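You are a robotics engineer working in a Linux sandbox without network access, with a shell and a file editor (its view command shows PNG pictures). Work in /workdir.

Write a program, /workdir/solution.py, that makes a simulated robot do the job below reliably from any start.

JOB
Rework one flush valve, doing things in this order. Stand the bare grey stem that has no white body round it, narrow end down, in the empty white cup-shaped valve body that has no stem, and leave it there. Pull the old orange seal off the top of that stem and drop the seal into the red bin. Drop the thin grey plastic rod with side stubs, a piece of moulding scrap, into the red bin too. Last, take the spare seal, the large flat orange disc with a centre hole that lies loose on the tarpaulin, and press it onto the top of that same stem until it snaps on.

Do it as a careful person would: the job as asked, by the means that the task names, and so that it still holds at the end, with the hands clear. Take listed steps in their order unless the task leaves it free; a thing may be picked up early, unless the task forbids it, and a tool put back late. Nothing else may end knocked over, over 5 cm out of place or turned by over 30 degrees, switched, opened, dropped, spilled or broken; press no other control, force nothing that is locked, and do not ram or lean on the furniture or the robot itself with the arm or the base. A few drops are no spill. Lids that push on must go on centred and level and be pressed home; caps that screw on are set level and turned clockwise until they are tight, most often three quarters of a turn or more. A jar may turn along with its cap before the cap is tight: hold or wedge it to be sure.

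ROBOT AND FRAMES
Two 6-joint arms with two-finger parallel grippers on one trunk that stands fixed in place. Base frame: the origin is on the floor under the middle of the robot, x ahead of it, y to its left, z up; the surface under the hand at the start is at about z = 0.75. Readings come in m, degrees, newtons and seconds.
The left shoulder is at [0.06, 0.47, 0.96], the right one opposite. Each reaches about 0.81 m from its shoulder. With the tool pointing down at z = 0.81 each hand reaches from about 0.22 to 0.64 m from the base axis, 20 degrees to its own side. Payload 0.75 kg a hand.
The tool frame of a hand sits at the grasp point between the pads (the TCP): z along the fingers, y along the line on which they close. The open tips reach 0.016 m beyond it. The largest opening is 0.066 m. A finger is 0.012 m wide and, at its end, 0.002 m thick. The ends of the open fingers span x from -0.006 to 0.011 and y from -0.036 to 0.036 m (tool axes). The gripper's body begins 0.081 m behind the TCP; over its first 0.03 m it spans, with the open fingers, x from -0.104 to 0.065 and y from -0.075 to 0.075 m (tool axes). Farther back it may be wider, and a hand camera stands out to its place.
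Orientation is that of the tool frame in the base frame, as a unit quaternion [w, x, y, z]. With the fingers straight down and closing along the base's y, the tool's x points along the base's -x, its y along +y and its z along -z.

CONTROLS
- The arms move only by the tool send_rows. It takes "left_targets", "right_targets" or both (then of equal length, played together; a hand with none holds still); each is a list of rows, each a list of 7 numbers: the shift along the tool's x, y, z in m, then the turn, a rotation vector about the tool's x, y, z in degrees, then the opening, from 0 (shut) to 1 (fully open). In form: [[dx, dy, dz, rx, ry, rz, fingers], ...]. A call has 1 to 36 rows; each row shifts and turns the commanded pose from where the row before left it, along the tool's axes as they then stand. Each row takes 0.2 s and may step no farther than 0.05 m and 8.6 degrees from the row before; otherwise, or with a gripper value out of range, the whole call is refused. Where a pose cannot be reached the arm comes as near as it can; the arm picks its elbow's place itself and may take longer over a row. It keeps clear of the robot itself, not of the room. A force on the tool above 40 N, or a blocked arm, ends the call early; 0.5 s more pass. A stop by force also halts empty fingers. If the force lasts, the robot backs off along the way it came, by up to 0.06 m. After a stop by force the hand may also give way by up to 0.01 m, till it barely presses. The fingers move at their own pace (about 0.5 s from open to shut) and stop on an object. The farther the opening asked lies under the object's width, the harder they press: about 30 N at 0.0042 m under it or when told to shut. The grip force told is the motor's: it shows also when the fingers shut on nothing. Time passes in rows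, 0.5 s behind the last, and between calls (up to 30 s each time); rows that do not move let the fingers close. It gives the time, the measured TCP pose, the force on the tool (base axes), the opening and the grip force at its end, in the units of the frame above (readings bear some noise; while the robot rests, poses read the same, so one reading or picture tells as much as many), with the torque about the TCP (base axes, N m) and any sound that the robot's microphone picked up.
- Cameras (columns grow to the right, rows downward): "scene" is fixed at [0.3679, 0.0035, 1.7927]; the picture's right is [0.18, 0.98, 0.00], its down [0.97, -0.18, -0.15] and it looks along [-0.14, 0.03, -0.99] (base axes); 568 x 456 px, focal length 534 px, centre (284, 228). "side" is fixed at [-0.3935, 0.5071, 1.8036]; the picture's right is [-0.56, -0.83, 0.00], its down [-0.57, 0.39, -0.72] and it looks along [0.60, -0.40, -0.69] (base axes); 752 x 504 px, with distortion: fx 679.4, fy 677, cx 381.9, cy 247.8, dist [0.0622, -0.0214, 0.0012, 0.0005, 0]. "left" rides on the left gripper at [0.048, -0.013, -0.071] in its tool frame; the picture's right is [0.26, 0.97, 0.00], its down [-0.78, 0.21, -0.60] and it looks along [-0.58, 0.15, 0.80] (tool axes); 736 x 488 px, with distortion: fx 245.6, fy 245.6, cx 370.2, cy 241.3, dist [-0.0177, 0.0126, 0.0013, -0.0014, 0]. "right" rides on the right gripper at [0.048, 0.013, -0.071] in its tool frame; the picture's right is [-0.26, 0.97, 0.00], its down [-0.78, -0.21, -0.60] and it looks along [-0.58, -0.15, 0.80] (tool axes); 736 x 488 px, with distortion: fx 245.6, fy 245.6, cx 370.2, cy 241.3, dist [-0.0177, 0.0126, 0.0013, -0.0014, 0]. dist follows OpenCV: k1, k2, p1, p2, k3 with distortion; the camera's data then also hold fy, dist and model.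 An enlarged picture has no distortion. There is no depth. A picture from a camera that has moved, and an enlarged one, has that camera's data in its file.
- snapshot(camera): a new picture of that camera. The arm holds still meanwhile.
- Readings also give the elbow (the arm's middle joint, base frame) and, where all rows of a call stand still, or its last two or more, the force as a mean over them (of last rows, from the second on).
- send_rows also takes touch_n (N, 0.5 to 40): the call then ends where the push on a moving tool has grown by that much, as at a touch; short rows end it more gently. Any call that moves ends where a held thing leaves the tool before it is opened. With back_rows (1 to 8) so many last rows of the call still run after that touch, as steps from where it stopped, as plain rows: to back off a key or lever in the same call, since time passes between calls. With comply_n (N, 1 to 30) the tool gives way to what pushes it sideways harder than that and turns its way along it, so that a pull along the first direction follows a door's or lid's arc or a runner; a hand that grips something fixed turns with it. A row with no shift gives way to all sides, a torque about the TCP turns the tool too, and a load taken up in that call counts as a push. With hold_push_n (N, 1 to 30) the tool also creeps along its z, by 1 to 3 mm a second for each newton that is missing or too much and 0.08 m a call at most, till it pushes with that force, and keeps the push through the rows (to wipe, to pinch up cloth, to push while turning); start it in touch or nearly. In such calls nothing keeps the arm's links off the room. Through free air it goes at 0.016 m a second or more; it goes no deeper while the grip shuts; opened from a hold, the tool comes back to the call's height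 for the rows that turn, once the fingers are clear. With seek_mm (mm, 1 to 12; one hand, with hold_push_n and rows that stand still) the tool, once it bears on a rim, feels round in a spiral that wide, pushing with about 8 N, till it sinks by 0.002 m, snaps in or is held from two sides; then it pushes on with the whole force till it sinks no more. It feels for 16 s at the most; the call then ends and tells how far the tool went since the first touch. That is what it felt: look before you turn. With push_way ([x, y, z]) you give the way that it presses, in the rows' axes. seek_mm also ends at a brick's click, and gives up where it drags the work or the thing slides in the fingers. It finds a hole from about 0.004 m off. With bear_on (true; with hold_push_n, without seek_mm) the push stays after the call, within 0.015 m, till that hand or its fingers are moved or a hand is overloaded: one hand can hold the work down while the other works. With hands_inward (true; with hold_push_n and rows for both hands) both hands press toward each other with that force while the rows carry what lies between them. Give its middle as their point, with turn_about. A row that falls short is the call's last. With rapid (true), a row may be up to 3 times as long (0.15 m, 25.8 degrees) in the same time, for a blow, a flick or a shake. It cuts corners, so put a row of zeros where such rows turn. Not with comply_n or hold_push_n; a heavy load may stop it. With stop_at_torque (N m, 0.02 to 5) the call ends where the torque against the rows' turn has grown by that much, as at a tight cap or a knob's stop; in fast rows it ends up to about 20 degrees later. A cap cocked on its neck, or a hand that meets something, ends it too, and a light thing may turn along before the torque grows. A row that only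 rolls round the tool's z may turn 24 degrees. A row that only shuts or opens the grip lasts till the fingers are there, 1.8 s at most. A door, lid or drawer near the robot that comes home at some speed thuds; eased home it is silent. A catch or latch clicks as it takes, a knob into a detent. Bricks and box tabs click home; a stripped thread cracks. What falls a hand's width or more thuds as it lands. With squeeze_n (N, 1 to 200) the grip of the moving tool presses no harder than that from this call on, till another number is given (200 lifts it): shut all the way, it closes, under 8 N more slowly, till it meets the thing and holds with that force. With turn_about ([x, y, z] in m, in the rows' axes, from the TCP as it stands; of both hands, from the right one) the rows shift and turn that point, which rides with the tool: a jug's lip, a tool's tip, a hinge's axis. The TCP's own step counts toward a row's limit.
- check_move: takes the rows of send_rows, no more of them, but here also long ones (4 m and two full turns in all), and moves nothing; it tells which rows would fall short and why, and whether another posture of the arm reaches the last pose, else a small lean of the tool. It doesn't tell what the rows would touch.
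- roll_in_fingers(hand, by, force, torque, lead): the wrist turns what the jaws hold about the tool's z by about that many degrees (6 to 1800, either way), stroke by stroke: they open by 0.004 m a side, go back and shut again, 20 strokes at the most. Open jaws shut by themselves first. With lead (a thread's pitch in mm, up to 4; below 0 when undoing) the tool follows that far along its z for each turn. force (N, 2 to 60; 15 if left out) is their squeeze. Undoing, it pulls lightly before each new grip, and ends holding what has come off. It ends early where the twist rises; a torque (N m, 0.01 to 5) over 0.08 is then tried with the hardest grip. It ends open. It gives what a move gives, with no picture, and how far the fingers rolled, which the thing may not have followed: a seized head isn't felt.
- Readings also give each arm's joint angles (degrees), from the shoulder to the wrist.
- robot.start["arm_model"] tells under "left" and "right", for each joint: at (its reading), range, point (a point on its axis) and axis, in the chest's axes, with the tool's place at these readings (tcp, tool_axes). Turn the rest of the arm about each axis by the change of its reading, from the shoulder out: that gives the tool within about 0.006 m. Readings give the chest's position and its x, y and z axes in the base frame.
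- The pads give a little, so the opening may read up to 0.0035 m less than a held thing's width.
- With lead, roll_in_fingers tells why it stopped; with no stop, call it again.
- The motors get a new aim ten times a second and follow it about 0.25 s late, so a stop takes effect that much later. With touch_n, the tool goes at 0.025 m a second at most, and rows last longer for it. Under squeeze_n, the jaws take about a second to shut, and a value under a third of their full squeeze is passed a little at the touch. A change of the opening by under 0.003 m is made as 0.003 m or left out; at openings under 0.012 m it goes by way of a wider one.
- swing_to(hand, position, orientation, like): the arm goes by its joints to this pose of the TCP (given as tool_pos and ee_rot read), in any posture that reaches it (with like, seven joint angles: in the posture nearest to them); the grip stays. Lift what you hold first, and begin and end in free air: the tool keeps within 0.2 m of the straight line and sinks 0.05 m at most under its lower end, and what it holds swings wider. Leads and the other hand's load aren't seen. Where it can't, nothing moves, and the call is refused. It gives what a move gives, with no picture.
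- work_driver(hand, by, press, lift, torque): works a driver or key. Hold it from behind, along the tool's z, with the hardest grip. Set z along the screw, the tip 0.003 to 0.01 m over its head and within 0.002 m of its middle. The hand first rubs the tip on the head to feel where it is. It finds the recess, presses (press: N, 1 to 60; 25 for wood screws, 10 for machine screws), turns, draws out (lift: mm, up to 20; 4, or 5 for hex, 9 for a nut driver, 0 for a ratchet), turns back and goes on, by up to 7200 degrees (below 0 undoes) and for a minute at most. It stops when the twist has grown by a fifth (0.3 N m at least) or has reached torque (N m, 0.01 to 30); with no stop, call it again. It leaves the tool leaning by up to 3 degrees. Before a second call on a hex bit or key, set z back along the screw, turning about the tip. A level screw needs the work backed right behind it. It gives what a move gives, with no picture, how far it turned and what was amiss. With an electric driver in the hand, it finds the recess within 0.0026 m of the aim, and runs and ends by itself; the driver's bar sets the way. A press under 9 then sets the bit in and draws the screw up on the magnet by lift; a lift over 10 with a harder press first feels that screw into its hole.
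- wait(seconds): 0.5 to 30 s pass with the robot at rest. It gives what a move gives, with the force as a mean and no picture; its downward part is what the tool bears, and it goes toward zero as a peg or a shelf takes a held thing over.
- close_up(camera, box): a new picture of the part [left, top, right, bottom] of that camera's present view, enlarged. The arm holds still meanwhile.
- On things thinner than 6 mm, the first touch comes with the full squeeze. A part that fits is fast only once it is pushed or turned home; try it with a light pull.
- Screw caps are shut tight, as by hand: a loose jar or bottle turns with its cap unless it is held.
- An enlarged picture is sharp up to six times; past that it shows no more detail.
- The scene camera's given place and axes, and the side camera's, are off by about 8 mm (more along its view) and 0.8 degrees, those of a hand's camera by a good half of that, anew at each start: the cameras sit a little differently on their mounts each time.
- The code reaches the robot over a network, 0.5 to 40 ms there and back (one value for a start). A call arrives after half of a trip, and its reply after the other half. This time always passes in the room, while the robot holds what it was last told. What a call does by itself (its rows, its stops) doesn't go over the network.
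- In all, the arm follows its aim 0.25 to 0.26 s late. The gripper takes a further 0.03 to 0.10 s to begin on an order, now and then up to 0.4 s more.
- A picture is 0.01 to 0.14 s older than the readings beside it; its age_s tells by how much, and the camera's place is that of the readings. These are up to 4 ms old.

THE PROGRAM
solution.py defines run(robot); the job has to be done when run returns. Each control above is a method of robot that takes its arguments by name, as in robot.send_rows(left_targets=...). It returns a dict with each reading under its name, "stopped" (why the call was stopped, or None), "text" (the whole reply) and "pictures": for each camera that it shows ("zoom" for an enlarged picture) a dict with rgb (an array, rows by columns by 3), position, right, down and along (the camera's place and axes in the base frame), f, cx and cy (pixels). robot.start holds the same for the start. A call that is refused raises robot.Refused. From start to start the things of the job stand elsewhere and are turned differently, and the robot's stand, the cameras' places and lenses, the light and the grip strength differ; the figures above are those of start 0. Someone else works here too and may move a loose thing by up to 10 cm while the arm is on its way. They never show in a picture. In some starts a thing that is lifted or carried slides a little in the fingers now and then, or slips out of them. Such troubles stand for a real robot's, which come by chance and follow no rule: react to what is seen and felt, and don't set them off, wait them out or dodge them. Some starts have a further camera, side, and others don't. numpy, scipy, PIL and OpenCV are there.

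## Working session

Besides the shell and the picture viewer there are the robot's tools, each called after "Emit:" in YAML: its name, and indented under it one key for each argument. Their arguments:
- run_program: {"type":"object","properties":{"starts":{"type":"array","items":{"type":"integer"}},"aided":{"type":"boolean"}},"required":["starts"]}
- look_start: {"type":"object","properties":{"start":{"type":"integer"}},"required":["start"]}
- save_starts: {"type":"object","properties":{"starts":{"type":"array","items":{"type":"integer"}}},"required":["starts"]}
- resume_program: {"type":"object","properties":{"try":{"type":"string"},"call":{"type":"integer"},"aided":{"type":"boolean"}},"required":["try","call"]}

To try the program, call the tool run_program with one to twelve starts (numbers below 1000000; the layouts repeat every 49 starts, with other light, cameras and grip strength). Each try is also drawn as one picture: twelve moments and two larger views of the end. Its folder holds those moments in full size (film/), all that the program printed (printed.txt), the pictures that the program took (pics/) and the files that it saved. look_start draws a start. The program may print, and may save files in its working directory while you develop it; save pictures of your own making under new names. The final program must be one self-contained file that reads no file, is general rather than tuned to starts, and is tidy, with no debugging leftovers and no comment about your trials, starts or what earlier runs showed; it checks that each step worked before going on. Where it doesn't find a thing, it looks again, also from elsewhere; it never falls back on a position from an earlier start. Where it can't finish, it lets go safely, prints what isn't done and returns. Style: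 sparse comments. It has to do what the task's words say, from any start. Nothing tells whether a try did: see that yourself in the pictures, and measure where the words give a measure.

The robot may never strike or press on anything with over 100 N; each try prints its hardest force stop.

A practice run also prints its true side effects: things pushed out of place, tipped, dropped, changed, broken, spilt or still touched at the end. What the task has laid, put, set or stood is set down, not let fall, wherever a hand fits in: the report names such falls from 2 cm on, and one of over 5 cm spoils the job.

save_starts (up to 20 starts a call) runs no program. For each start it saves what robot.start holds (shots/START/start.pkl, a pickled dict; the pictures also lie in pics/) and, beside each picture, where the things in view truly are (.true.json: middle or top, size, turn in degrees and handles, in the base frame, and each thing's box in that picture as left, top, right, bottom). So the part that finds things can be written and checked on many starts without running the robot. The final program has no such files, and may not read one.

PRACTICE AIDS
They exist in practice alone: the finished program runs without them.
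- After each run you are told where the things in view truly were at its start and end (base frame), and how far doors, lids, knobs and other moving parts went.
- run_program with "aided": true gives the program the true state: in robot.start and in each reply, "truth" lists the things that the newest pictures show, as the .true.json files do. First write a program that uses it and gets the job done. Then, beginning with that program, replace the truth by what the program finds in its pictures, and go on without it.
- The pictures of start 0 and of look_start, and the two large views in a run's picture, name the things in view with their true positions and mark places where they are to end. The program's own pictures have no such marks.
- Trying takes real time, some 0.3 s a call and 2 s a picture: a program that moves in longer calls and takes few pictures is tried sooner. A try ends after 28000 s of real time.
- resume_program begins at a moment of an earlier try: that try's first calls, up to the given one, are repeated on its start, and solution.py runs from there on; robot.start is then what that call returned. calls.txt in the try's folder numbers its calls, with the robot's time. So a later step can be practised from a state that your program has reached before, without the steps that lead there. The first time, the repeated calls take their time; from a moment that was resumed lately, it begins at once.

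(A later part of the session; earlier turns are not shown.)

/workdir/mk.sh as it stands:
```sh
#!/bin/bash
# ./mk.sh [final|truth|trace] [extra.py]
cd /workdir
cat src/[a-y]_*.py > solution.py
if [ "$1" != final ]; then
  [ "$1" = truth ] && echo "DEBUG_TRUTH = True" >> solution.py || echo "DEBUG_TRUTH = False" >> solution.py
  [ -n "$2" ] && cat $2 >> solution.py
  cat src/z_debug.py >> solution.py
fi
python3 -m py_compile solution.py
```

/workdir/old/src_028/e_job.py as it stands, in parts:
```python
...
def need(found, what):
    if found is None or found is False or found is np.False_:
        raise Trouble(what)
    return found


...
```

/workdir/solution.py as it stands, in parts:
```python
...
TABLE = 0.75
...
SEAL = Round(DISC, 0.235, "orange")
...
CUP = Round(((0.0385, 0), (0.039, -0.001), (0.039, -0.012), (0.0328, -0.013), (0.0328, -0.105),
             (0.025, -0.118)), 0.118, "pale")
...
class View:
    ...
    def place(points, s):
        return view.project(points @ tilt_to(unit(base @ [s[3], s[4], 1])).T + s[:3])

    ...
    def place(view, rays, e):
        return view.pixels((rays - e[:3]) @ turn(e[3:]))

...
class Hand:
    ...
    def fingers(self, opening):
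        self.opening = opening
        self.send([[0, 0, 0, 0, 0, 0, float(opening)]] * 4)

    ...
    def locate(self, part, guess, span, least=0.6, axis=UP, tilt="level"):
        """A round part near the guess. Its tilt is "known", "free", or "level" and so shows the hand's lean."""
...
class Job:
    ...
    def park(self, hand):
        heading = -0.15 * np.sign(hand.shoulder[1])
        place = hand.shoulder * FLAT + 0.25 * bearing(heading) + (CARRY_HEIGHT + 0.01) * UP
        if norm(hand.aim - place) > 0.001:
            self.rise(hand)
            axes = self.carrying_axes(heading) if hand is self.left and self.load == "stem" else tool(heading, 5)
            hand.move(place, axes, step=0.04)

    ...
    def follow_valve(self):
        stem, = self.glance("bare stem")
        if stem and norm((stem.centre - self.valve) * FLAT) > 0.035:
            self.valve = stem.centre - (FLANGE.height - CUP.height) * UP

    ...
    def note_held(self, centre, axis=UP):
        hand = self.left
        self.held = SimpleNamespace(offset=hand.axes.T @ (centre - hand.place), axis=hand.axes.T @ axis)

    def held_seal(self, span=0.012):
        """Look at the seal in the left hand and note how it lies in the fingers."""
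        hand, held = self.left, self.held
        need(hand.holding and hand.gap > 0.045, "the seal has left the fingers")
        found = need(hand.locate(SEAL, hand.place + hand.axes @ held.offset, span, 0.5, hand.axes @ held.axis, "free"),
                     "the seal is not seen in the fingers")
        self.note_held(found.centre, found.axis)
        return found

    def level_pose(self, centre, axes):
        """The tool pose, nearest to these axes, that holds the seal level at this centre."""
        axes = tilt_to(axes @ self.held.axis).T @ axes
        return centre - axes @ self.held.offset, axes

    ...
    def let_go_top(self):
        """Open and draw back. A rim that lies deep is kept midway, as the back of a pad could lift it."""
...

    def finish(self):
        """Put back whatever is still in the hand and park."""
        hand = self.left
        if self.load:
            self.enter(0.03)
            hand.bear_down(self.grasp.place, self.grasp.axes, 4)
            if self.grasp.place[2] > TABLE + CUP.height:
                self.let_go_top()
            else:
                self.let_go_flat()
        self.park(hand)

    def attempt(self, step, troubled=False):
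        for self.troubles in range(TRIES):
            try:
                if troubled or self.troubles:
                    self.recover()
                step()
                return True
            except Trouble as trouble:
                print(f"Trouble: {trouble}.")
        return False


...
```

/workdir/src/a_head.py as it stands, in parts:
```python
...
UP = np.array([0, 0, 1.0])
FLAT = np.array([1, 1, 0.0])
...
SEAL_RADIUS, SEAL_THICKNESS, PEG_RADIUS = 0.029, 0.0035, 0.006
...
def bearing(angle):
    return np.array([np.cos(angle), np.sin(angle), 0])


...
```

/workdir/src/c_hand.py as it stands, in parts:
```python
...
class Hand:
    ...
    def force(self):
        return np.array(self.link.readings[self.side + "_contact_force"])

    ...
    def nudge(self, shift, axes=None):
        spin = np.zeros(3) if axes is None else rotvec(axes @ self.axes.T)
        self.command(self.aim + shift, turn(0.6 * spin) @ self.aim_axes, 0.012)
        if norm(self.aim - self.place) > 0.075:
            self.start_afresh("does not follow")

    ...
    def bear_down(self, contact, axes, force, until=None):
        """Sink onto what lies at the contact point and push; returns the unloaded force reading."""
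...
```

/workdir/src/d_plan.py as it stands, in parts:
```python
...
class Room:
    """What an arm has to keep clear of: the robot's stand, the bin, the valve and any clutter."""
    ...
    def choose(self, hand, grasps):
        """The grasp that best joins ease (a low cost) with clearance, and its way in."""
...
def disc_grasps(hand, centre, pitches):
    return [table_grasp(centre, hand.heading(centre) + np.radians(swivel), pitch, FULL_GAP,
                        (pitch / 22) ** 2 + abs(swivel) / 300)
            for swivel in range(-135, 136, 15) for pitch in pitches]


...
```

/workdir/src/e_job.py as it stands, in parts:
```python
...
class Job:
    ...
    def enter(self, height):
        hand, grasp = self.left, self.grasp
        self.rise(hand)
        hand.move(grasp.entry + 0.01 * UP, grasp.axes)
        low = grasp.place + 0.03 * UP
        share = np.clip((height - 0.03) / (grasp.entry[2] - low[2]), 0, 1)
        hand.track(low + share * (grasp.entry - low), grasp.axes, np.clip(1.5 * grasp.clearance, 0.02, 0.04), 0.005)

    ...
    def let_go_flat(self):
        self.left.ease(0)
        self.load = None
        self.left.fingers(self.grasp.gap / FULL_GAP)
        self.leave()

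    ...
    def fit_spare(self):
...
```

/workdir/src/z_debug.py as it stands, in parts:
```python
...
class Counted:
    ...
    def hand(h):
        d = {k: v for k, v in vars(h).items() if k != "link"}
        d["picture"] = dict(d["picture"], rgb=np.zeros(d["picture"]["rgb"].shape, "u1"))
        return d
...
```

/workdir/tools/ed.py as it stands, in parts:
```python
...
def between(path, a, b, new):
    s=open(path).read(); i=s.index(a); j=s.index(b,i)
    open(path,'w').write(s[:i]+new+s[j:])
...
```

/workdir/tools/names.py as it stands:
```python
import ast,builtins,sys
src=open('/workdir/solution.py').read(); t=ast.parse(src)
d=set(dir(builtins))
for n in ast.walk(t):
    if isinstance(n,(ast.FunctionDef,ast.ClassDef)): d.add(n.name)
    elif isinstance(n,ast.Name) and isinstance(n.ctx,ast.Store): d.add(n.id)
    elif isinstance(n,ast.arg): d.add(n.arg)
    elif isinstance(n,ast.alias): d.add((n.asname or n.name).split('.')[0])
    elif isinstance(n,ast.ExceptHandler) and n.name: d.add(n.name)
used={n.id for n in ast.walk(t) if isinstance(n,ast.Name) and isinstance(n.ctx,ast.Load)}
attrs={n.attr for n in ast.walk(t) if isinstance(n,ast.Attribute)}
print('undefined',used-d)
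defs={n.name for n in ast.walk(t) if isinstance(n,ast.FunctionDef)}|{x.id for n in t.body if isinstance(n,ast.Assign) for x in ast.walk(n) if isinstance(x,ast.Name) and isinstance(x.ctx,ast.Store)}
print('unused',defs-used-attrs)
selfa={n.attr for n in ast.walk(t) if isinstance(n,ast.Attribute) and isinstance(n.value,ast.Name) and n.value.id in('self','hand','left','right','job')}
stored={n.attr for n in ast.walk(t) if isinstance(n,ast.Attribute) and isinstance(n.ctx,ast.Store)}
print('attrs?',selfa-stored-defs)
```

```bash
cd /workdir && cat src/b_vision.py
```

```text
# ---------------------------------------------------------------- seeing

def blur(image, sigma):
    return cv2.GaussianBlur(image, (0, 0), sigma)


def sample(image, uv):
    return map_coordinates(image, [uv[..., 1], uv[..., 0]], order=1, mode="nearest")


def peaks(score, count, spacing):
    score = score.copy()
    for _ in range(count):
        i, j = np.unravel_index(score.argmax(), score.shape)
        yield i, j, score[i, j]
        score[max(0, i - spacing):i + spacing, max(0, j - spacing):j + spacing] = -9


def edges(image, uv, normal, reach):
    """The steepest rise along each normal, to a fraction of a pixel, and its height."""
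    offsets = np.arange(-reach, reach + 0.1, 0.25)
    line = uv[:, None] + offsets[None, :, None] * normal[:, None]
    rise = sample(image, line + normal[:, None]) - sample(image, line - normal[:, None])
    best = rise.argmax(1)
    i, j = np.arange(len(best)), np.clip(best, 2, len(offsets) - 3)
    a, b, c = rise[i, j - 2], rise[i, j], rise[i, j + 2]
    shift = offsets[j] + 0.5 * np.clip((a - c) / np.minimum(2 * (a - 2 * b + c), -1e-9), -1, 1)
    return uv + shift[:, None] * normal, b * (j == best)


class View:
    """A picture with the pose of its camera."""

    def __init__(self, picture, axes=None, place=None):
        self.rgb = picture["rgb"]
        self.size = np.array(self.rgb.shape[1::-1])
        given = np.column_stack([picture["right"], picture["down"], picture["along"]])
        self.axes = given if axes is None else axes
        self.place = np.array(picture["position"], float) if place is None else place
        self.focal = np.array([picture["f"], picture.get("fy", picture["f"])])
        self.middle = np.array([picture["cx"], picture["cy"]])
        self.dist = picture.get("dist")

    def pixels(self, rays):
        xy = rays[..., :2] / np.maximum(rays[..., 2:], 1e-3)
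        if self.dist is not None:
            k1, k2, p1, p2, k3 = self.dist
            x, y = xy[..., 0], xy[..., 1]
            r = np.minimum(x * x + y * y, 4)
            xy = np.stack([x * k + 2 * p1 * x * y + p2 * (r + 2 * x * x),
                           y * k + p1 * (r + 2 * y * y) + 2 * p2 * x * y], -1)
        return xy * self.focal + self.middle

    def project(self, points):
        return self.pixels((np.asarray(points) - self.place) @ self.axes)

    def inside(self, uv, margin=0):
        return ((uv > margin) & (uv < self.size - 1 - margin)).all(-1)

    def scale(self, point):
        return self.focal[0] / max((point - self.place) @ self.axes[:, 2], 0.03)

    def paint(self, name):
        r, g, b = cv2.split(self.rgb.astype("f4"))
        if name == "pale":
            return np.minimum(np.minimum(r, g), b) / 255
        amount = {"red": r - g, "orange": np.minimum(r - b, 4 * (g - b)),
                  "crimson": r - g - 2 * np.maximum(g - b - 0.05 * r, 0)}[name]
        return np.clip(amount / (r + 40), 0, 1)

    def plan(self, image, z, area, cell):
        """The image laid flat on the plane at height z: values, where seen, and the points."""
        (x0, y0), (x1, y1) = area
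        x, y = np.meshgrid(np.arange(x0, x1, cell), np.arange(y0, y1, cell), indexing="ij")
        points = np.stack([x, y, np.full_like(x, z)], -1)
        uv = self.project(points)
        smooth = blur(image, np.clip(0.4 * cell * self.scale(points.mean((0, 1))), 0.3, 3))
        return sample(smooth, uv), self.inside(uv), points


def around(point, radius):
    return point[:2] - radius, point[:2] + radius


def circle(radius, count):
    a = np.linspace(0, 2 * np.pi, count, endpoint=False)
    return radius * np.c_[np.cos(a), np.sin(a), 0 * a]


def red_round(view, centre, radius):
    """The share of a level circle that shows red, as it does round a thing in the bin."""
    return np.mean(sample(view.paint("red"), view.project(centre + circle(radius, 36))) > 0.25)


def clutter_round(view, centre):
    """Points that fill the white things lying round a place, taken to be about as high as they are wide."""
    flat, seen, points = view.plan(view.paint("pale"), TABLE + 0.04, around(centre, 0.25), 0.008)
    white = (flat > np.percentile(flat, 30) + 0.25) & seen
    white = cv2.morphologyEx(white.astype("u1"), cv2.MORPH_OPEN, np.ones((2, 2)))
    height = 0.025 + 0.02 * cv2.distanceTransform(white, cv2.DIST_L2, 3)
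    return np.concatenate([points[(white > 0) & (height > z)] + (z - 0.04) * UP for z in np.arange(0.01, 0.11, 0.01)])


def silhouette(view, part, centre, axis, count=120):
    """Points on a round part's outline, in its own frame, and their outward normals in the view."""
    points = np.concatenate([circle(radius, 180) + z * UP for radius, z in part.outline])
    uv = view.project(points @ tilt_to(axis).T + centre)
    hull = cv2.convexHull(uv.astype("f4"), returnPoints=False)[:, 0]
    hull = np.r_[hull, hull[0]]
    sides = np.diff(uv[hull], axis=0)
    lengths = np.linalg.norm(sides, axis=1) + 1e-9
    bridging = abs(np.diff(hull // 180)) > 1
    ends = np.cumsum(lengths * ~bridging)
    along = (np.arange(count) + 0.5) / count * ends[-1]
    i = np.searchsorted(ends, along)
    w = ((ends[i] - along) / lengths[i])[:, None]
    return (points[hull[i]] * w + points[hull[i + 1]] * (1 - w),
            np.c_[sides[i, 1], -sides[i, 0]] / lengths[i, None])


def fit_round(view, image, part, centre, axis=UP, rigid=0):
    """Centre and axis of a round part from its outline; fit is the share of the outline found.

    The axis is kept as given for the first rigid of the five passes."""
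    base, state = tilt_to(axis), np.r_[centre, 0, 0]

    def place(points, s):
        return view.project(points @ tilt_to(unit(base @ [s[3], s[4], 1])).T + s[:3])

    widest = np.clip(0.004 * view.scale(centre), 3, 14)
    for k, reach in enumerate([*np.geomspace(widest, 2.5, 4), 2.5]):
        points, out = silhouette(view, part, state[:3], unit(base @ [state[3], state[4], 1]))
        found, rise = edges(image, place(points, state), -out, reach)
        ok = (rise > 0.04) & view.inside(found, 3)
        if ok.sum() < 25:
            return None
        free = np.array([1, 1, 1, k >= rigid, k >= rigid])
        result = least_squares(
            lambda s: np.r_[((place(points[ok], s * free) - found[ok]) * out[ok]).sum(1), s[3:] * 3],
            state, x_scale=[1e-3] * 3 + [0.02] * 2, loss="cauchy", f_scale=max(0.5, reach / 6),
            max_nfev=25)
        state = result.x * free
    return SimpleNamespace(centre=state[:3], axis=unit(base @ [state[3], state[4], 1]),
                           fit=(abs(result.fun[:-2]) < 1).sum() / len(points))


def locate_round(view, part, guess, span, axis=UP, rigid=3):
    """The round part within span of a guess, whatever its height."""
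    image = view.paint(part.paint)
    distance, radius = norm(guess - view.place), part.outline[1][0]
    ray = unit(guess - view.place)
    across = unit(np.cross(view.axes[:, 1], ray))
    steps = np.arange(-span, span + 1e-9, radius / 10)
    depths = min(0.18 * distance, span) * np.linspace(-1, 1, 7)
    shifts = np.stack(np.meshgrid(steps, steps, depths), -1)
    shifts = shifts.reshape(-1, 3) @ np.array([across, np.cross(ray, across), ray])
    points, out = silhouette(view, part, guess, axis, 32)
    width = max(1.5, 0.1 * radius * view.scale(guess))
    soft = blur(image, width / 2)
    uv = view.project((points @ tilt_to(axis).T + guess)[None] + shifts[:, None])
    step = np.clip(sample(soft, uv - width * out) - sample(soft, uv + width * out), -0.2, 0.2)
    score = (step * view.inside(uv)).mean(1).reshape(-1, len(depths))
    starts = shifts.reshape(-1, len(depths), 3)[score.argmax(0), np.arange(len(depths))]
    starts, sharp, fits = starts[np.argsort(-score.max(0))], blur(image, 1), []
    for shift in (*starts, 0):
        found = fit_round(view, sharp, part, guess + shift, axis, rigid)
        if found and norm(found.centre - guess) < 1.5 * span + 0.005:
            fits.append(found)
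            if found.fit > 0.8:
                break
    return max(fits, key=lambda found: found.fit, default=None)


def find_round(view, part, area=BENCH):
    """All such parts that stand upright at their proper height on the bench, the best first."""
    cell, radius, image = 0.002, part.outline[1][0], view.paint(part.paint)
    flat, seen, points = view.plan(image, TABLE + part.height, area, cell)
    slope = np.gradient(blur(flat, 1))
    size = np.hypot(*slope) + 0.02
    x, y = np.mgrid[-26:27, -26:27] * cell
    r = np.hypot(x, y) + 1e-9
    ring = np.exp(-0.5 * ((r - radius) / cell) ** 2)
    score = sum(cv2.filter2D((g * seen / size).astype("f4"), -1, -ring * k / r / ring.sum(),
                             borderType=cv2.BORDER_CONSTANT) for g, k in zip(slope, (x, y)))
    parts, sharp = [], blur(image, 0.8)
    for i, j, value in peaks(score, 8, 12):
        fits = [fit_round(view, sharp, part, points[i, j], rigid=k) for k in (5, 2) if value > 0.2]
        fits = [f for f in fits if f and f.fit > 0.6 and degrees_between(f.axis, UP) < 12]
        if not fits:
            continue
        found = max(fits, key=lambda f: f.fit)
        ray = found.centre - view.place
        if abs(found.centre[2] - points[i, j, 2]) > 0.02 + 0.05 * norm(ray):
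            continue
        if part.paint == "orange" and np.median(sample(image, view.project(found.centre + circle(0.013, 24)))) < 0.3:
            continue
        found.centre = view.place + ray * (points[i, j, 2] - view.place[2]) / ray[2]
        found.rank = found.fit + value
        if found.rank > 1.15 and all(norm(found.centre - other.centre) > 0.015 for other in parts):
            parts.append(found)
    return sorted(parts, key=lambda found: -found.rank)


def find_peg(seal, z):
    """The peg's rim at height z, as seen through the hole of the seal above it."""
    view, out = seal.view, circle(1, 72)
    image = np.log(blur(view.paint("pale"), 0.8) + 0.05)

    def support(centres):
        rays = centres[:, None] + PEG_RADIUS * out - view.place
        seen = True
        for face in (-0.5, 0.5):
            hole = seal.centre + face * SEAL_THICKNESS * seal.axis - view.place
            through = rays * (hole @ seal.axis / (rays @ seal.axis))[..., None]
            seen = seen & (np.linalg.norm(through - hole, axis=-1) < PEG_RADIUS - 0.0003)
        inner, outer = (sample(image, view.project(view.place + rays + d * out)) for d in (-0.00025, 0.00025))
        return (np.tanh((inner - outer) / 0.5) * seen).sum(1)

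    best = seal.centre * FLAT + z * UP
    for span, step in ((0.008, 0.00025), (0.0005, 0.00005)):
        x, y = np.mgrid[-span:span + 1e-9:step, -span:span + 1e-9:step].reshape(2, -1)
        centres = best + np.c_[x, y, 0 * x]
        score = support(centres)
        best = centres[score.argmax()]
    return SimpleNamespace(centre=best) if score.max() > 8 else None


def has_sunk(seal):
    """Whether the peg has come up through the seal's hole, and so hides the hole's far wall."""
    away = unit(np.cross(seal.axis, np.cross(seal.centre - seal.view.place, seal.axis)))
    wall = [seal.centre - 0.0006 * seal.axis + PEG_RADIUS * turn(a * seal.axis) @ away
            for a in np.linspace(-0.6, 0.6, 15)]
    return np.median(sample(seal.view.paint("red"), seal.view.project(wall))) < 0.25


def find_rods(view, area=BENCH, z=TABLE + SPRUE_RADIUS, shortest=0.085):
    """Thin pale rods on the plane at height z, the best first: centre, direction and seen length."""
    cell = 0.001
    flat, seen, points = view.plan(view.paint("pale"), z, area, cell)
    ridge = cv2.morphologyEx(np.log(flat + 0.04), cv2.MORPH_TOPHAT,
                             cv2.getStructuringElement(cv2.MORPH_ELLIPSE, (17, 17)))
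    rods, red = [], view.paint("red")
    for level in (0.3, 0.4, 0.5, 0.65, 0.8):
        count, labels, stats, _ = cv2.connectedComponentsWithStats(((ridge > level) & seen).astype("u1"))
        for k in range(1, count):
            if not 150 < stats[k, cv2.CC_STAT_AREA] < 1100:
                continue
            blob = labels == k
            middle = points[blob].mean(0)
            along, across, _ = np.linalg.svd(points[blob] - middle, full_matrices=False)[2]
            s, t = (points[blob] - middle) @ along, (points[blob] - middle) @ across
            length = np.ptp(s)
            if not shortest < length < 0.116 or t.std() > 0.0032:
                continue
            centre = middle + along * (s.max() + s.min()) / 2
            line = centre + np.linspace(-0.4, 0.4, 20)[:, None] * length * along
            on, left, right = (sample(flat, ((line + d * across)[:, :2] - area[0])[:, ::-1] / cell)
                               for d in (0, 0.009, -0.009))
            contrast = np.percentile(np.log((on + 0.04) / (np.maximum(left, right) + 0.04)), 25)
            rank = contrast - 10 * abs(length - SPRUE_LENGTH) - abs(contrast / 2 - level) / 4
            grey = np.median(sample(red, view.project(line))) < 0.12
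            if grey and np.median(on) > 0.25 and contrast > 0.3 and rank > 0:
                rods.append(SimpleNamespace(centre=centre, axis=along, length=length, rank=rank))
    return sorted(rods, key=lambda rod: -rod.rank)


def bin_corners(centre, yaw, margin=0):
    shape = [(x * w, y * w, z) for x, y in product((-0.5, 0.5), repeat=2) for z, w in ((0, 0.94), (1, 0.99))]
    return (shape * (BIN_SIZE + 2 * margin * FLAT)) @ turn(yaw * UP).T + [centre[0], centre[1], TABLE]


def bin_shadow(view, centre, yaw, margin=0):
    mask = np.zeros(view.rgb.shape[:2], "u1")
    corners = view.project(bin_corners(centre, yaw, margin)).astype("i4")
    return cv2.fillConvexPoly(mask, cv2.convexHull(corners), 1) > 0


def bin_colour(view):
    return cv2.morphologyEx((view.paint("crimson") > 0.3).astype("u1"), cv2.MORPH_OPEN, np.ones((3, 3)))


def bin_has_moved(view, known):
    """Whether red shows outside the bin's known place; an arm over the bin does not mislead this."""
    near, far = (bin_shadow(view, known.centre, known.yaw, margin) for margin in (0.02, 0.08))
    return bin_colour(view)[far & ~near].sum() > 0.001 * view.scale(known.centre) ** 2


def find_bin(view):
    red = bin_colour(view)
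    flat, seen, points = view.plan(red.astype("f4"), TABLE + 0.06, BENCH, 0.005)
    share = cv2.boxFilter((flat * seen).astype("f4"), -1, (41, 41), borderType=cv2.BORDER_CONSTANT)
    i, j, value = next(peaks(share, 1, 1))
    if value < 0.4:
        return None
    count, labels, stats, _ = cv2.connectedComponentsWithStats(red)
    parts = [k for k in np.unique(labels[bin_shadow(view, points[i, j], 0)])
             if k and stats[k, cv2.CC_STAT_AREA] > 60]
    outline = cv2.convexHull(np.argwhere(np.isin(labels, parts))[:, ::-1].astype("f4"))[:, 0]
    ways = circle(1, 72)[:, :2].T
    extent = (outline @ ways).max(0)
    whole = view.inside(outline[(outline @ ways).argmax(0)], 2)

    def misfit(s):
        return ((view.project(bin_corners(s, s[2])) @ ways).max(0) - extent)[whole]

    tolerance = 0.004 * view.scale(points[i, j])
    result = min((least_squares(misfit, [*points[i, j, :2], yaw], x_scale=[0.01, 0.01, 0.1],
                                loss="cauchy", f_scale=tolerance) for yaw in np.arange(4) * np.pi / 4),
                 key=lambda r: r.cost)
    fit = (abs(result.fun) < 2 * tolerance).sum() / len(whole)
    return SimpleNamespace(centre=np.r_[result.x[:2], TABLE], yaw=result.x[2], fit=fit) if fit > 0.5 else None


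def fingertip_outline(gap):
    points, tangents = [], []
    for side in (-1, 1):
        y = side * gap / 2
        corners = np.array([[0.0130, y + side * 0.01065, -0.006], [0.0084, y + side * 0.0013, 0.016],
                            [0.0084, y, 0.016], [-0.0018, y, 0.016],
                            [-0.0091, y + side * 0.00195, -0.006]])
        for a, b, count in ((0, 1, 14), (2, 3, 10), (3, 4, 14)):
            for w in np.linspace(0.12, 0.88, count):
                points.append(corners[a] * (1 - w) + corners[b] * w)
                tangents.append(side * unit(corners[b] - corners[a]))
    return np.array(points), np.array(tangents)


def fit_mount(views, gaps):
    """A hand camera's true pose in the tool frame, from where it sees the fingertips."""
    shots = []
    for view, gap in zip(views, gaps):
        points, tangents = fingertip_outline(gap)
        way = view.project(points + 1e-4 * tangents) - view.project(points)
        normals = np.c_[-way[:, 1], way[:, 0]] / np.linalg.norm(way, axis=1)[:, None]
        shots.append((view, (points - view.place) @ view.axes, normals,
                      np.log(view.rgb.max(2).astype("f4") + 12)))
    shifts = np.mgrid[-14:14.1:0.8, -12:12.1:0.8, -26:26:2].reshape(3, -1).T / 1000
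    score = 0
    for view, rays, normals, image in shots:
        uv, soft = view.pixels(rays[None, ::2] - shifts[:, None]), blur(image, 2.5)
        step = sample(soft, uv + 4 * normals[::2]) - sample(soft, uv - 4 * normals[::2])
        score = score + np.clip(step, -0.3, 0.3).mean(1)
    error = np.r_[shifts[score.argmax()], 0, 0, 0]
    spread = np.array([0.006, 0.006, 0.012, 0.009, 0.009, 0.009])

    def place(view, rays, e):
        return view.pixels((rays - e[:3]) @ turn(e[3:]))

    for reach in (10, 6, 3):
        found = [edges(blur(image, 1), place(view, rays, error), normals, reach)
                 for view, rays, normals, image in shots]
        result = least_squares(
            lambda e: np.concatenate([((place(view, rays, e) - uv) * normals).sum(1)[rise > 0.1]
                                      for (view, rays, normals, _), (uv, rise) in zip(shots, found)]
                                     + [e / spread]),
            error, x_scale=1e-3, loss="soft_l1", f_scale=0.7)
        error = result.x
    view = views[0]
    return SimpleNamespace(axes=view.axes @ turn(error[3:]), place=view.place + view.axes @ error[:3],
                           fit=(abs(result.fun[:-6]) < 1).sum() / sum(len(shot[1]) for shot in shots))
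```

```bash
cd /workdir && ls runs | tail -8 && cat tv.sh && ./tv.sh 038_start983 440 560 | cut -c1-200 | head -70
```

```text
033_start984
033_start988
033_start996
034_start983
035_start983
036_start983
037_start983
038_start983
#!/bin/bash
# ./tv.sh run t0 t1 [grep -v pattern]
awk -v a=$2 -v b=$3 '$1+0>0{t=$1+0} t>=a && t<=b' /workdir/runs/$1/trace.txt | grep -v "${4:-nudge\|ease\|vantage}" | sed 's/ *truth/  truth/; s/ old\[[^]]*\]\/[0-9]*//; s/ rod\[.*//; s/; the commanded pose.*//; s/  */ /g' | cut -c1-150
 441.6 L track [0.3448 0.2212 1.0314] err [ 0.3 -0.3 -0.8] off [-0.3 -1.7 5.9] F [-8.4 8.8 -9.4]
 441.6 L let go
 445.9 L locate SEAL [0.3487 0.2222 0.9864] d [ 3.8 -1. -0.2] n [0.1 0.6] fit 1.00
 448.8 L track [0.3745 0.2397 1.0257] err [ 0.2 -0.5 1.5] off [-2.9 -1.9 -5. ] F [ 3.6 -0.9 7.5]
 448.8 L locate SEAL [0.3471 0.2218 0.9871] d [-1.6 -0.4 0.7] n [-1.2 -0.1] fit 1.00
 453.0 L track [0.362 0.2319 1.0075] err [-0.9 -0. 0.7] off [-1.7 -0.7 12.4] F [ 8.7 -4.2 -2.8]
 453.0 L locate SEAL [0.3476 0.2217 0.9871] d [ 0.4 -0.2 0.1] n [0.2 0.1] fit 1.00
 455.9 L track [0.3534 0.2256 0.992 ] err [-0. -0.2 0.7] off [-4.6 -0.9 9.8] F [19.6 -6.6 2. ]
 457.5 L fingers 0 0.0558 [0.3531 0.2253 0.9928] F [13.7 -5.1 0. ]
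 460.7 L track [0.3531 0.2253 1.0228] err [0.3 0. 0.4] off [-2.2 -0.8 14.7] F [-1.9 -0.7 -9.6]
 461.6 L track [0.3531 0.2253 1.0428] err [ 0.6 0.1 -0.4] off [-2.8 -0.9 15.1] F [ -1.2 -0.8 -10.1]
 truth stem[0.346, 0.223, 0.869]/0 cup[0.346, 0.223, 0.809]/0 spare[0.348, 0.223, 1.035]/180
 461.6 L grasp clear 0.081 cost 6.50 gap 0.066 z [-0.1105 -0.8117 -0.5736] y [ 0.9909 -0.1348 0. ] entry [ 0. 0. 274.3]
 475.4 L track [0.4779 0.3047 0.8257] err [-2. -0.6 -1.1] off [-1.3 -0.4 -3.4] F [-3.2 1.2 6.3]
 481.9 L bear at [-0. 0.1 1.5] free 7.4 F [-17.7 2.4 12.8] off [ 0.7 -1.1 -5.5]
 486.4 L track [0.4782 0.3082 0.7851] err [2.7 0.6 1.8] off [ -3.7 12.8 -11.2] F [ 8.1 -6.3 10.6]
 492.9 L track [0.4791 0.3148 0.7825] err [2.9 2. 1.3] off [-16. -15.3 -17.9] F [-12.3 13.8 24. ]
 500.6 L track [0.4798 0.3198 0.7785] err [ 1.4 -1.1 -1.2] off [1.2 1. 4.8] F [ 5.9 0.2 -1.2]
 503.8 L track [0.4803 0.3234 0.773 ] err [-0.2 -0.8 0.2] off [2.3 3.2 8.2] F [15.2 -2.5 -5.7]
 510.1 TEXT call 603 stops so far: 1, the hardest at 40 N
 510.1 TEXT call 603 stopped in row 1 (left hand): the force on the tool passed its limit at 40 N (the readings are from after the stop)
Trouble: the left arm was stopped: stopped in row 1 (left hand): the force on the tool passed its limit at 40 N (the readings are from after the stop)
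 514.3 L track [0.481 0.3231 0.8006] err [-1.9 -0.4 -2.2] off [2.4 1. 2.2] F [-11.4 -0.5 2.9]
 522.6 L track [0.4779 0.3047 1.04 ] err [ 1.1 0.4 -0.1] off [-0.4 -0.9 15.3] F [-0.5 -0.2 -9.2]
 truth stem[0.346, 0.223, 0.869]/0 cup[0.346, 0.223, 0.809]/0 spare[0.476, 0.302, 1.029]/6
 truth stem[0.346, 0.223, 0.869]/0 cup[0.346, 0.223, 0.809]/0 spare[0.477, 0.302, 1.044]/6
 523.3 L recovered at call 618 load spare
 truth stem[0.346, 0.223, 0.869]/0 cup[0.346, 0.223, 0.809]/0 spare[0.478, 0.302, 1.044]/6
 527.4 L glance bare stem[0.34 0.2216 0.962 ]
 527.4 L locate SEAL NONE [0.3052 0.4327 1.1285]
Trouble: the seal is not seen in the fingers.
 truth stem[0.346, 0.223, 0.869]/0 cup[0.346, 0.223, 0.809]/0 spare[0.302, 0.433, 1.131]/47
 527.4 L recovered at call 623 load spare
 truth stem[0.346, 0.223, 0.869]/0 cup[0.346, 0.223, 0.809]/0 spare[0.302, 0.433, 1.131]/47
 527.4 L glance bare stem[0.3403 0.2215 0.962 ]
 527.4 L locate SEAL NONE [0.3052 0.4327 1.1285]
Trouble: the seal is not seen in the fingers.
 truth stem[0.346, 0.223, 0.869]/0 cup[0.346, 0.223, 0.809]/0 spare[0.302, 0.433, 1.131]/47
 527.4 L recovered at call 627 load spare
 truth stem[0.346, 0.223, 0.869]/0 cup[0.346, 0.223, 0.809]/0 spare[0.302, 0.433, 1.131]/47
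 527.4 L glance bare stem[0.3403 0.2214 0.962 ]
 527.4 L locate SEAL NONE [0.3052 0.4327 1.1285]
Trouble: the seal is not seen in the fingers.
 truth stem[0.346, 0.223, 0.869]/0 cup[0.346, 0.223, 0.809]/0 spare[0.302, 0.433, 1.131]/47
 527.4 L recovered at call 631 load spare
 truth stem[0.346, 0.223, 0.869]/0 cup[0.346, 0.223, 0.809]/0 spare[0.302, 0.433, 1.131]/47
 527.4 L glance bare stem[0.3403 0.2215 0.962 ]
 527.4 L locate SEAL NONE [0.3052 0.4327 1.1285]
Trouble: the seal is not seen in the fingers.
 truth stem[0.346, 0.223, 0.869]/0 cup[0.346, 0.223, 0.809]/0 spare[0.302, 0.433, 1.132]/47
 527.4 L recovered at call 635 load spare
 truth stem[0.346, 0.223, 0.869]/0 cup[0.346, 0.223, 0.809]/0 spare[0.302, 0.433, 1.132]/47
 527.4 L glance bare stem[0.34 0.2215 0.962 ]
 527.4 L locate SEAL NONE [0.3052 0.4327 1.1285]
Trouble: the seal is not seen in the fingers.
 truth stem[0.346, 0.223, 0.869]/0 cup[0.346, 0.223, 0.809]/0 spare[0.302, 0.433, 1.132]/47
 527.4 L recovered at call 639 load spare
 truth stem[0.346, 0.223, 0.869]/0 cup[0.346, 0.223, 0.809]/0 spare[0.302, 0.433, 1.132]/47
 527.4 L glance bare stem[0.3403 0.2214 0.962 ]
 527.4 L locate SEAL NONE [0.3052 0.4327 1.1285]
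Trouble: the seal is not seen in the fingers.
 truth stem[0.346, 0.223, 0.869]/0 cup[0.346, 0.223, 0.809]/0 spare[0.302, 0.433, 1.132]/47
 527.4 L recovered at call 643 load spare
 truth stem[0.346, 0.223, 0.869]/0 cup[0.346, 0.223, 0.809]/0 spare[0.302, 0.433, 1.132]/47
 546.2 L track [0.4779 0.3047 0.7957] err [-1.5 0.6 -2.2] off [-0.3 -1.6 -2.8] F [-10.1 1.1 5.4]
 551.3 L bear at [-0.4 -0.4 3.1] free 8.2 F [-20.5 0.5 14.7] off [-0.6 1.1 -7.4]
 554.8 L fingers 1.0 0.0651 [0.4754 0.3045 0.77 ] F [-4.7 0.1 1.6]
 558.0 L track [0.4754 0.3045 0.8 ] err [0.3 0.6 0.9] off [-1. -1.4 11.2] F [ 16.5 -0.6 -12.1]
```

```bash
cd /workdir && cp -r src old/src_038 && cat tools/ed.py && python3 - <<'E'
from tools.ed import *
between(J, '''        self.grasp = Room(self.seen["bin"], top).choose(hand, disc_grasps(hand, top + 0.15''', '''    def fit_spare(self):''',
'''        room = Room(self.seen["bin"], top, self.seen["spare"].clutter)
        self.grasp = grasp = room.choose(hand, disc_grasps(hand, top + 0.15 * bearing(0.5), [48]))
        need(grasp.clearance > 0, "there is no room to turn the spare seal over")
        self.enter(0.06)
        hand.bear_down(grasp.place + 0.02 * UP, grasp.axes, 5)
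        self.load, edge = None, hand.place - (SEAL_RADIUS + 0.001) * UP
        for angle in np.radians(np.minimum(range(90, 171, 5), 155)):
            error = edge + SEAL_RADIUS * (np.cos(angle) * bearing(grasp.heading) + np.sin(angle) * UP) - hand.place
            hand.nudge(error * (FLAT if hand.force[2] > 18 else 1), grasp.axes)
        self.let_go_flat()

''')
E
sed -n '/def turn_over/,/def prepare/p' src/e_job.py
```

```text
def sub(path, old, new, count=1):
    s=open(path).read()
    assert s.count(old)>=1, (path, old[:60])
    assert count!=1 or s.count(old)==1, (path, old[:60], s.count(old))
    open(path,'w').write(s.replace(old,new))
def between(path, a, b, new):
    s=open(path).read(); i=s.index(a); j=s.index(b,i)
    open(path,'w').write(s[:i]+new+s[j:])
A,V,H,P,J,Z=['/workdir/src/'+n+'.py' for n in ('a_head','b_vision','c_hand','d_plan','e_job','z_debug')]
    def turn_over(self):
        """Take the seal off the peg with the hand leaning back, stand it on edge and lay it over."""
        hand, top = self.left, self.valve + SEAL_OVER_RIM * UP
        self.let_go_top()
        for swivel in np.radians(range(0, 121, 15)):
            axes = tool(hand.heading(top) + swivel, -35)
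            if hand.reaches(top + 0.025 * UP - 0.07 * axes[:, 2], axes):
                break
        self.grip_top(SEAL, top, axes, SHALLOW)
        self.load = "spare"
        self.leave()
        room = Room(self.seen["bin"], top, self.seen["spare"].clutter)
        self.grasp = grasp = room.choose(hand, disc_grasps(hand, top + 0.15 * bearing(0.5), [48]))
        need(grasp.clearance > 0, "there is no room to turn the spare seal over")
        self.enter(0.06)
        hand.bear_down(grasp.place + 0.02 * UP, grasp.axes, 5)
        self.load, edge = None, hand.place - (SEAL_RADIUS + 0.001) * UP
        for angle in np.radians(np.minimum(range(90, 171, 5), 155)):
            error = edge + SEAL_RADIUS * (np.cos(angle) * bearing(grasp.heading) + np.sin(angle) * UP) - hand.place
            hand.nudge(error * (FLAT if hand.force[2] > 18 else 1), grasp.axes)
        self.let_go_flat()

    def fit_spare(self):
        if not self.snapped:
            if self.load:
                self.follow_valve()
            else:
                self.take_seal("spare", *self.survey("spare"))
            peg = self.approach_peg()
            self.link.heard = ""
            try:
                if not self.press_on(peg):
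                    self.turn_over()
                    raise Trouble("the spare seal was upside down")
            finally:
                if "snap" in self.link.heard:
                    self.snapped, self.load = True, None
            self.let_go_top()
        self.valve_top(SEAL)

    # -- beginning, troubles and the end

    def prepare(self):
```

```bash
cd /workdir && python3 - <<'E'
from tools.ed import *
between(J, '''        self.load, edge = None, hand.place - (SEAL_RADIUS''', '''        self.let_go_flat()

    def fit_spare''',
'''        arc = [SEAL_RADIUS * (np.cos(a) * bearing(grasp.heading) + np.sin(a) * UP)
               for a in np.radians(np.minimum(range(83, 171, 5), 155))]
        self.load, edge = None, hand.place - arc[0] - 0.001 * UP
        for centre in arc:
            hand.nudge((edge + centre - hand.place) * (FLAT if hand.force[2] > 18 else 1), grasp.axes)
''')
between(J, '''    def held_seal(self, span=0.012):''', '''    def level_pose''',
'''    def look_at_held(self, span=0.012):
        """Look at the seal in the left hand and note how it lies in the fingers."""
        hand, held = self.left, self.held
        found = hand.locate(SEAL, hand.place + hand.axes @ held.offset, span, 0.5, hand.axes @ held.axis, "free")
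        if found:
            self.note_held(found.centre, found.axis)
        return found

    def held_seal(self, span=0.012):
        need(self.left.holding and self.left.gap > 0.045, "the seal has left the fingers")
        return need(self.look_at_held(span), "the seal does not lie right in the fingers")

''')
sub(J, '''        if not self.snapped:
            if self.load:
                self.follow_valve()
''', '''        if not self.snapped:
            if self.load and not self.look_at_held():
                self.put_back()
            if self.load:
                self.follow_valve()
''')
between(J, '''    def finish(self):''', '''    def attempt(''',
'''    def put_back(self):
        self.enter(0.03)
        self.left.bear_down(self.grasp.place, self.grasp.axes, 4)
        if self.grasp.place[2] > TABLE + CUP.height:
            self.let_go_top()
        else:
            self.let_go_flat()

    def finish(self):
        if self.load:
            self.put_back()
        self.park(self.left)

''')
E
ls runs/030_start983/ | grep state; grep -n "RESUME" solution.py | cut -c1-60 | head -2
```

```text
state_bin_seal.txt
state_bin_sprue.txt
state_call1058.txt
state_call1079.txt
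state_call1099.txt
state_call386.txt
state_call764.txt
state_prepare.txt
state_pull_seal.txt
state_slide_home.txt
state_stand_stem.txt
1506:RESUME = ('bin_sprue', 386, b'eJzt1nl4lPWdAPCEJICICoXWW
1586:    open(f"state_{file}.txt", "w").write(f"RESUME = ({n
```

```bash
cd /workdir && ./mk.sh truth runs/030_start983/state_call386.txt && python3 tools/names.py
```

```text
undefined set()
unused {'__getattr__'}
attrs? set()
```

Emit:
resume_program:
  try: "030_start983"
  call: 386
  aided: true

```text
start 983: the program ran to its end; ended at 469 s after 157 calls; force stops 0; side effects: none; picture: runs/039_start983/film.png
truly, at the start (base frame, m): pull-out valve stem middle [0.43, 0.08, 0.869], turned -90.0 degrees; take-apart flush valve middle [0.35, 0.22, 0.809], turned -90.0 degrees; orange seal middle [0.43, 0.08, 0.985], turned -90.0 degrees; reject bin middle [0.32, -0.17, 0.812], turned 0.0 degrees; plastic sprue middle [0.252, 0.022, 0.753], turned -112.0 degrees; rubber washer middle [0.527, -0.113, 0.79], turned 25.0 degrees; rubber washer middle [0.507, -0.136, 0.778], turned 122.0 degrees; rubber washer middle [0.538, -0.104, 0.789], turned 144.0 degrees; rubber washer middle [0.514, -0.142, 0.778], turned 87.0 degrees; rubber washer middle [0.521, -0.152, 0.779], turned 82.0 degrees; rubber washer middle [0.527, -0.16, 0.779], turned -179.0 degrees; rubber washer middle [0.536, -0.173, 0.778], turned -121.0 degrees; rubber washer middle [0.589, -0.134, 0.806], turned -51.0 degrees; rubber washer middle [0.562, -0.139, 0.774], turned -118.0 degrees; rubber washer middle [0.548, -0.183, 0.776], turned -64.0 degrees; rubber washer middle [0.562, -0.101, 0.753], turned -99.0 degrees
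truly, at the end (base frame, m): pull-out valve stem middle [0.347, 0.223, 0.869], turned -84.0 degrees; take-apart flush valve middle [0.346, 0.223, 0.809], turned -96.0 degrees; orange seal middle [0.304, -0.141, 0.756], turned -108.0 degrees; reject bin middle [0.32, -0.17, 0.812], turned 0.0 degrees; plastic sprue middle [0.274, -0.08, 0.757], turned 146.0 degrees; spare seal middle [0.345, 0.225, 0.988], turned 84.0 degrees; finished flush valve middle [0.428, 0.627, 0.809], turned -170.0 degrees; valve stem middle [0.423, 0.621, 0.807], slid to 0.0015 (shut 0.0, open -0.032); rubber washer middle [0.43, 0.744, 0.87], turned -111.0 degrees; valve base middle [0.433, 0.743, 0.872], turned -111.0 degrees; valve base middle [0.482, 0.698, 0.837], turned -170.0 degrees; rubber washer middle [0.48, 0.695, 0.836], turned -170.0 degrees; valve base middle [0.547, -0.347, 0.784], turned 131.0 degrees
truly, parts that move: valve stem slides from 0 (shut) to -32 (open) mm: 1.5 at the start, -7.3 to 1.5 on the way, 1.5 at the end
Trouble: the left arm was stopped: stopped in row 1 (left hand): the held thing left the tool; the commanded pose is now the measured one.
Trouble: the stem is not where it was.
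Trouble: the stem is not where it was.
Trouble: the stem is not where it was.
Trouble: the stem is not where it was.
Trouble: the stem is not where it was.
Trouble: the stem is not where it was.
Trouble: the stem is not where it was.
Not done: pressing the spare seal on.
Not done: pressing the spare seal on.
```

```bash
cd /workdir && ./tv.sh 039_start983 0 600 | head -90
```

```text
 330.0 L glance spare[0.2918 0.4297 0.752 ]
 330.0 L glance bare stem[0.3418 0.2213 0.962 ]
 330.0 L grasp clear 0.030 cost 0.05 gap 0.066 z [ 0. 0. -1.] y [-0.0905 0.9959 0. ] entry [ 0. 0. 274.]
 338.2 L track [0.2948 0.43 0.886 ] err [ 1. -0.2 0. ] off [-2.9 1.3 -5.7] F [ 1.3 -0.4 8.2]
 338.2 L locate SPARE [0.2969 0.4325 0.7533] d [5.1 2.8 1.3] n [-0.2 0.7] fit 1.00
 341.9 L track [0.2999 0.4328 0.8273] err [-0.3 0.1 0.2] off [-3.6 1.7 -5.3] F [ 2.9 -0.9 8.4]
 341.9 L locate SPARE [0.2959 0.4327 0.7524] d [-1. 0.2 -0.9] n [-0.5 -0.5] fit 1.00
 344.2 L track [0.2989 0.433 0.7964] err [ 0.2 -0.3 -0.4] off [-4.3 2.2 -4.4] F [ 4.5 -1.2 8.9]
 344.2 L locate SPARE [0.2956 0.4326 0.7525] d [-0.3 -0.1 0.1] n [-0. -0.4] fit 1.00
 345.8 L track [0.2986 0.4328 0.7825] err [ 0.2 0.2 -0.4] off [-4. 1.2 -4.1] F [2.7 1.1 8.5]
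 350.1 L bear at [0.2 0.5 0. ] free 8.5 F [ 0.2 -0.4 21.4] off [-5. 1.6 -5.8]
 352.4 L fingers 0 0.0564 [0.294 0.434 0.7665] F [ 7.9 -0.8 -1.2]
 355.3 L track [0.294 0.434 0.7965] err [-2.3 0.4 -0.8] off [1.3 0.6 3.9] F [ 6.7 0.7 -12. ]
 363.6 L track [0.2948 0.43 1.04 ] err [ 1. 0.7 -0.8] off [ 0.4 -0.5 8. ] F [ 0.7 1.2 -9.9]
 truth stem[0.347, 0.223, 0.869]/0 cup[0.346, 0.223, 0.809]/0 spare[0.297, 0.433, 1.023]/179
 364.7 L locate SEAL [0.2976 0.4308 1.0681] d [-0.9 1.7 -1.4] n [-0.1 0.3] fit 0.88
 369.0 L locate FLANGE [0.3486 0.2229 0.9633] d [-0.1 3.5 -0.9] n [ 1.3 -0.1] fit 0.81
 369.0 L locate SEAL [0.375 0.1896 1.0579] d [ 0. -0.1 -0. ] n [-1.3 -0.2] fit 0.91
 372.1 L track [0.3702 0.1845 1.0287] err [0.7 0.6 1. ] off [-2.7 -0.9 -4.8] F [ 3.9 -2.2 7.2]
 372.1 L locate FLANGE [0.3485 0.2228 0.9634] d [-0.1 -0.1 0.1] n [-0. 0.1] fit 0.82
 375.0 L track [0.3629 0.2105 1.0209] err [ 0.1 -0.3 0.1] off [-3. 2.4 10.1] F [ 15.3 -13.6 4.8]
 375.0 L locate FLANGE [0.3468 0.2222 0.9635] d [-1.6 -0.6 0.1] n [0. 0.] fit 0.53
 378.4 L track [0.346 0.2228 1.013 ] err [-0.5 -0.2 0.7] off [-3.4 0.7 8.4] F [ 14.8 -11.3 4.1]
 378.4 L locate SEAL [0.3465 0.2219 0.9982] d [ 0. 0. -0.] n [-0.3 0.3] fit 0.90
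 peg [-0.6 -1. -9.9]
 390.2 L track [0.3449 0.2215 1.01 ] err [-0.9 0.3 -0.8] off [-1.6 1. 11.9] F [ 3.1 -3.9 -5.5]
 390.2 L locate SEAL [0.3448 0.2213 0.9937] d [-0. 0. -0.] n [ 0.2 -0.2] fit 0.91
 peg [ 0.8 -0.2 -5.4]
 392.0 TEXT call 465 stopped in row 1 (left hand): the held thing left the tool
Trouble: the left arm was stopped: stopped in row 1 (left hand): the held thing left the tool
 394.8 L fingers 1 0.0657 [0.3454 0.2217 1.0635] F [-2. 2.4 -6.4]
 truth stem[0.347, 0.223, 0.869]/0 cup[0.346, 0.223, 0.809]/0 spare[0.345, 0.225, 0.988]/159
 394.8 L recovered at call 468 load None
 truth stem[0.347, 0.223, 0.869]/0 cup[0.346, 0.223, 0.809]/0 spare[0.345, 0.225, 0.988]/159
 396.6 L glance spare[0.3391 0.2232 0.985 ]
 399.2 L locate SEAL NONE [0.3391 0.2232 0.985 ]
Trouble: the stem is not where it was.
 400.8 L fingers 1 0.0657 [0.3275 0.2354 1.0759] F [-10.1 10.1 -7.9]
 truth stem[0.347, 0.223, 0.869]/0 cup[0.346, 0.223, 0.809]/0 spare[0.345, 0.225, 0.988]/159
 400.8 L recovered at call 475 load None
 truth stem[0.347, 0.223, 0.869]/0 cup[0.346, 0.223, 0.809]/0 spare[0.345, 0.225, 0.988]/159
 404.9 L glance spare[0.3488 0.2245 0.985 ]
 407.6 L locate SEAL NONE [0.3488 0.2245 0.985 ]
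Trouble: the stem is not where it was.
 409.7 L fingers 1 0.0657 [0.3423 0.2308 1.069 ] F [ 6.4 -4.8 -2.2]
 truth stem[0.347, 0.223, 0.869]/0 cup[0.346, 0.223, 0.809]/0 spare[0.345, 0.225, 0.988]/159
 409.7 L recovered at call 485 load None
 truth stem[0.347, 0.223, 0.869]/0 cup[0.346, 0.223, 0.809]/0 spare[0.345, 0.225, 0.988]/159
 410.9 L glance spare[0.3491 0.2242 0.985 ]
 413.5 L locate SEAL NONE [0.3491 0.2242 0.985 ]
Trouble: the stem is not where it was.
 415.7 L fingers 1 0.0657 [0.3431 0.2317 1.068 ] F [ 7.9 -6.2 -1.8]
 truth stem[0.347, 0.223, 0.869]/0 cup[0.346, 0.223, 0.809]/0 spare[0.345, 0.225, 0.988]/159
 415.7 L recovered at call 493 load None
 truth stem[0.347, 0.223, 0.869]/0 cup[0.346, 0.223, 0.809]/0 spare[0.345, 0.225, 0.988]/159
 428.9 L glance spare[0.3387 0.223 0.985 ]
 431.5 L locate SEAL NONE [0.3387 0.223 0.985 ]
Trouble: the stem is not where it was.
 433.1 L fingers 1 0.0657 [0.3278 0.2337 1.075 ] F [-10. 9.3 -6.1]
 truth stem[0.347, 0.223, 0.869]/0 cup[0.346, 0.223, 0.809]/0 spare[0.345, 0.225, 0.988]/159
 433.1 L recovered at call 508 load None
 truth stem[0.347, 0.223, 0.869]/0 cup[0.346, 0.223, 0.809]/0 spare[0.345, 0.225, 0.988]/159
 443.2 L glance spare[0.3393 0.2235 0.985 ]
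 445.8 L locate SEAL NONE [0.3393 0.2235 0.985 ]
Trouble: the stem is not where it was.
 447.3 L fingers 1 0.0657 [0.3271 0.2337 1.0752] F [-9.3 8.8 -5.7]
 truth stem[0.347, 0.223, 0.869]/0 cup[0.346, 0.223, 0.809]/0 spare[0.345, 0.225, 0.988]/159
 447.3 L recovered at call 521 load None
 truth stem[0.347, 0.223, 0.869]/0 cup[0.346, 0.223, 0.809]/0 spare[0.345, 0.225, 0.988]/159
 454.8 L glance spare[0.3393 0.2236 0.985 ]
 457.4 L locate SEAL NONE [0.3393 0.2236 0.985 ]
Trouble: the stem is not where it was.
 458.9 L fingers 1 0.0657 [0.3264 0.2332 1.0761] F [-9.1 8.4 -5.4]
 truth stem[0.347, 0.223, 0.869]/0 cup[0.346, 0.223, 0.809]/0 spare[0.345, 0.225, 0.988]/159
 458.9 L recovered at call 532 load None
 truth stem[0.347, 0.223, 0.869]/0 cup[0.346, 0.223, 0.809]/0 spare[0.345, 0.225, 0.988]/159
 463.4 L glance spare[0.3391 0.2233 0.985 ]
 466.0 L locate SEAL NONE [0.3391 0.2233 0.985 ]
Trouble: the stem is not where it was.
 467.6 L fingers 1 0.0657 [0.3263 0.2341 1.0759] F [-9.6 8.5 -7.1]
 truth stem[0.347, 0.223, 0.869]/0 cup[0.346, 0.223, 0.809]/0 spare[0.345, 0.225, 0.988]/159
 467.6 L recovered at call 541 load None
 truth stem[0.347, 0.223, 0.869]/0 cup[0.346, 0.223, 0.809]/0 spare[0.345, 0.225, 0.988]/159
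Not done: pressing the spare seal on.
```

```bash
cd /workdir && cat tools/callpic.py | head -50; sed -n 1,60p tools/env2.py; ls runs/039_start983/pics | tail -32 | tr '\n' ' '
```

```text
import sys,glob,os
def pics(run):
    """(time, path) for every picture call of a run"""
    fs=sorted(f for f in glob.glob(f'/workdir/runs/{run}/pics/*.png') if not os.path.basename(f).startswith('000'))
    fs.sort(key=lambda f:int(os.path.basename(f).split('_')[0]))
    ts=[float(l.split()[1]) for l in open(f'/workdir/runs/{run}/calls.txt') if l.split()[-1] in('close_up','snapshot')]
    return list(zip(ts[-len(fs):],fs))
def at(run,t): return [f for tt,f in pics(run) if abs(tt-t)<.06]
if __name__=='__main__':
    out=[]
    for a in sys.argv[1:]:
        if '_' in a: run=a
        else: out+=at(run,float(a))
    print(*out)
def near(run,t):
    return min(pics(run),key=lambda p:abs(p[0]-t)+(0 if 'zoom' in p[1] else 5))[1]
import os,json,pickle,glob,sys
sys.path.insert(0,'/workdir')
for _f in sorted(glob.glob('/workdir/src/[a-y]_*.py')): exec(open(_f).read())
np.set_printoptions(precision=4,suppress=True,linewidth=200)
from tools.spr import things
def loadpic(path):
    d=json.load(open(path.replace('.png','.json'))); d['rgb']=cv2.imread(path)[:,:,::-1].copy()
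    for k in ('position','right','down','along'): d[k]=np.array(d[k])
    return d
def draw(v,*uvs):
    im=v.rgb[:,:,::-1].copy()
    for uv in uvs:
        for u in np.reshape(uv,(-1,2)): cv2.circle(im,(int(round(u[0]*8)),int(round(u[1]*8))),8,(0,255,0),-1,cv2.LINE_AA,3)
    return im
def sheet(ims,out='v/g.png',nc=5,w=380,h=330):
    T=[]
    for im in ims:
        s=min(w/im.shape[1],h/im.shape[0]); im=cv2.resize(im,None,fx=s,fy=s,interpolation=cv2.INTER_AREA); c=np.zeros((h+1,w+1,3),'u1'); c[:im.shape[0],:im.shape[1]]=im; T.append(c)
    while len(T)%nc: T.append(T[0]*0)
    cv2.imwrite(out,np.vstack([np.hstack(T[i:i+nc]) for i in range(0,len(T),nc)]))
def start(s): return pickle.load(open(f'/workdir/shots/{s}/start.pkl','rb'))
559_left.json 559_left.png 561_scene.json 561_scene.png 563_zoom.json 563_zoom.png 565_side.json 565_side.png 566_side.json 566_side.png 568_left.json 568_left.png 570_left.json 570_left.png 572_scene.json 572_scene.png 574_zoom.json 574_zoom.png 576_side.json 576_side.png 577_side.json 577_side.png 579_left.json 579_left.png 581_scene.json 581_scene.png 583_zoom.json 583_zoom.png 585_side.json 585_side.png 586_side.json 586_side.png 
```

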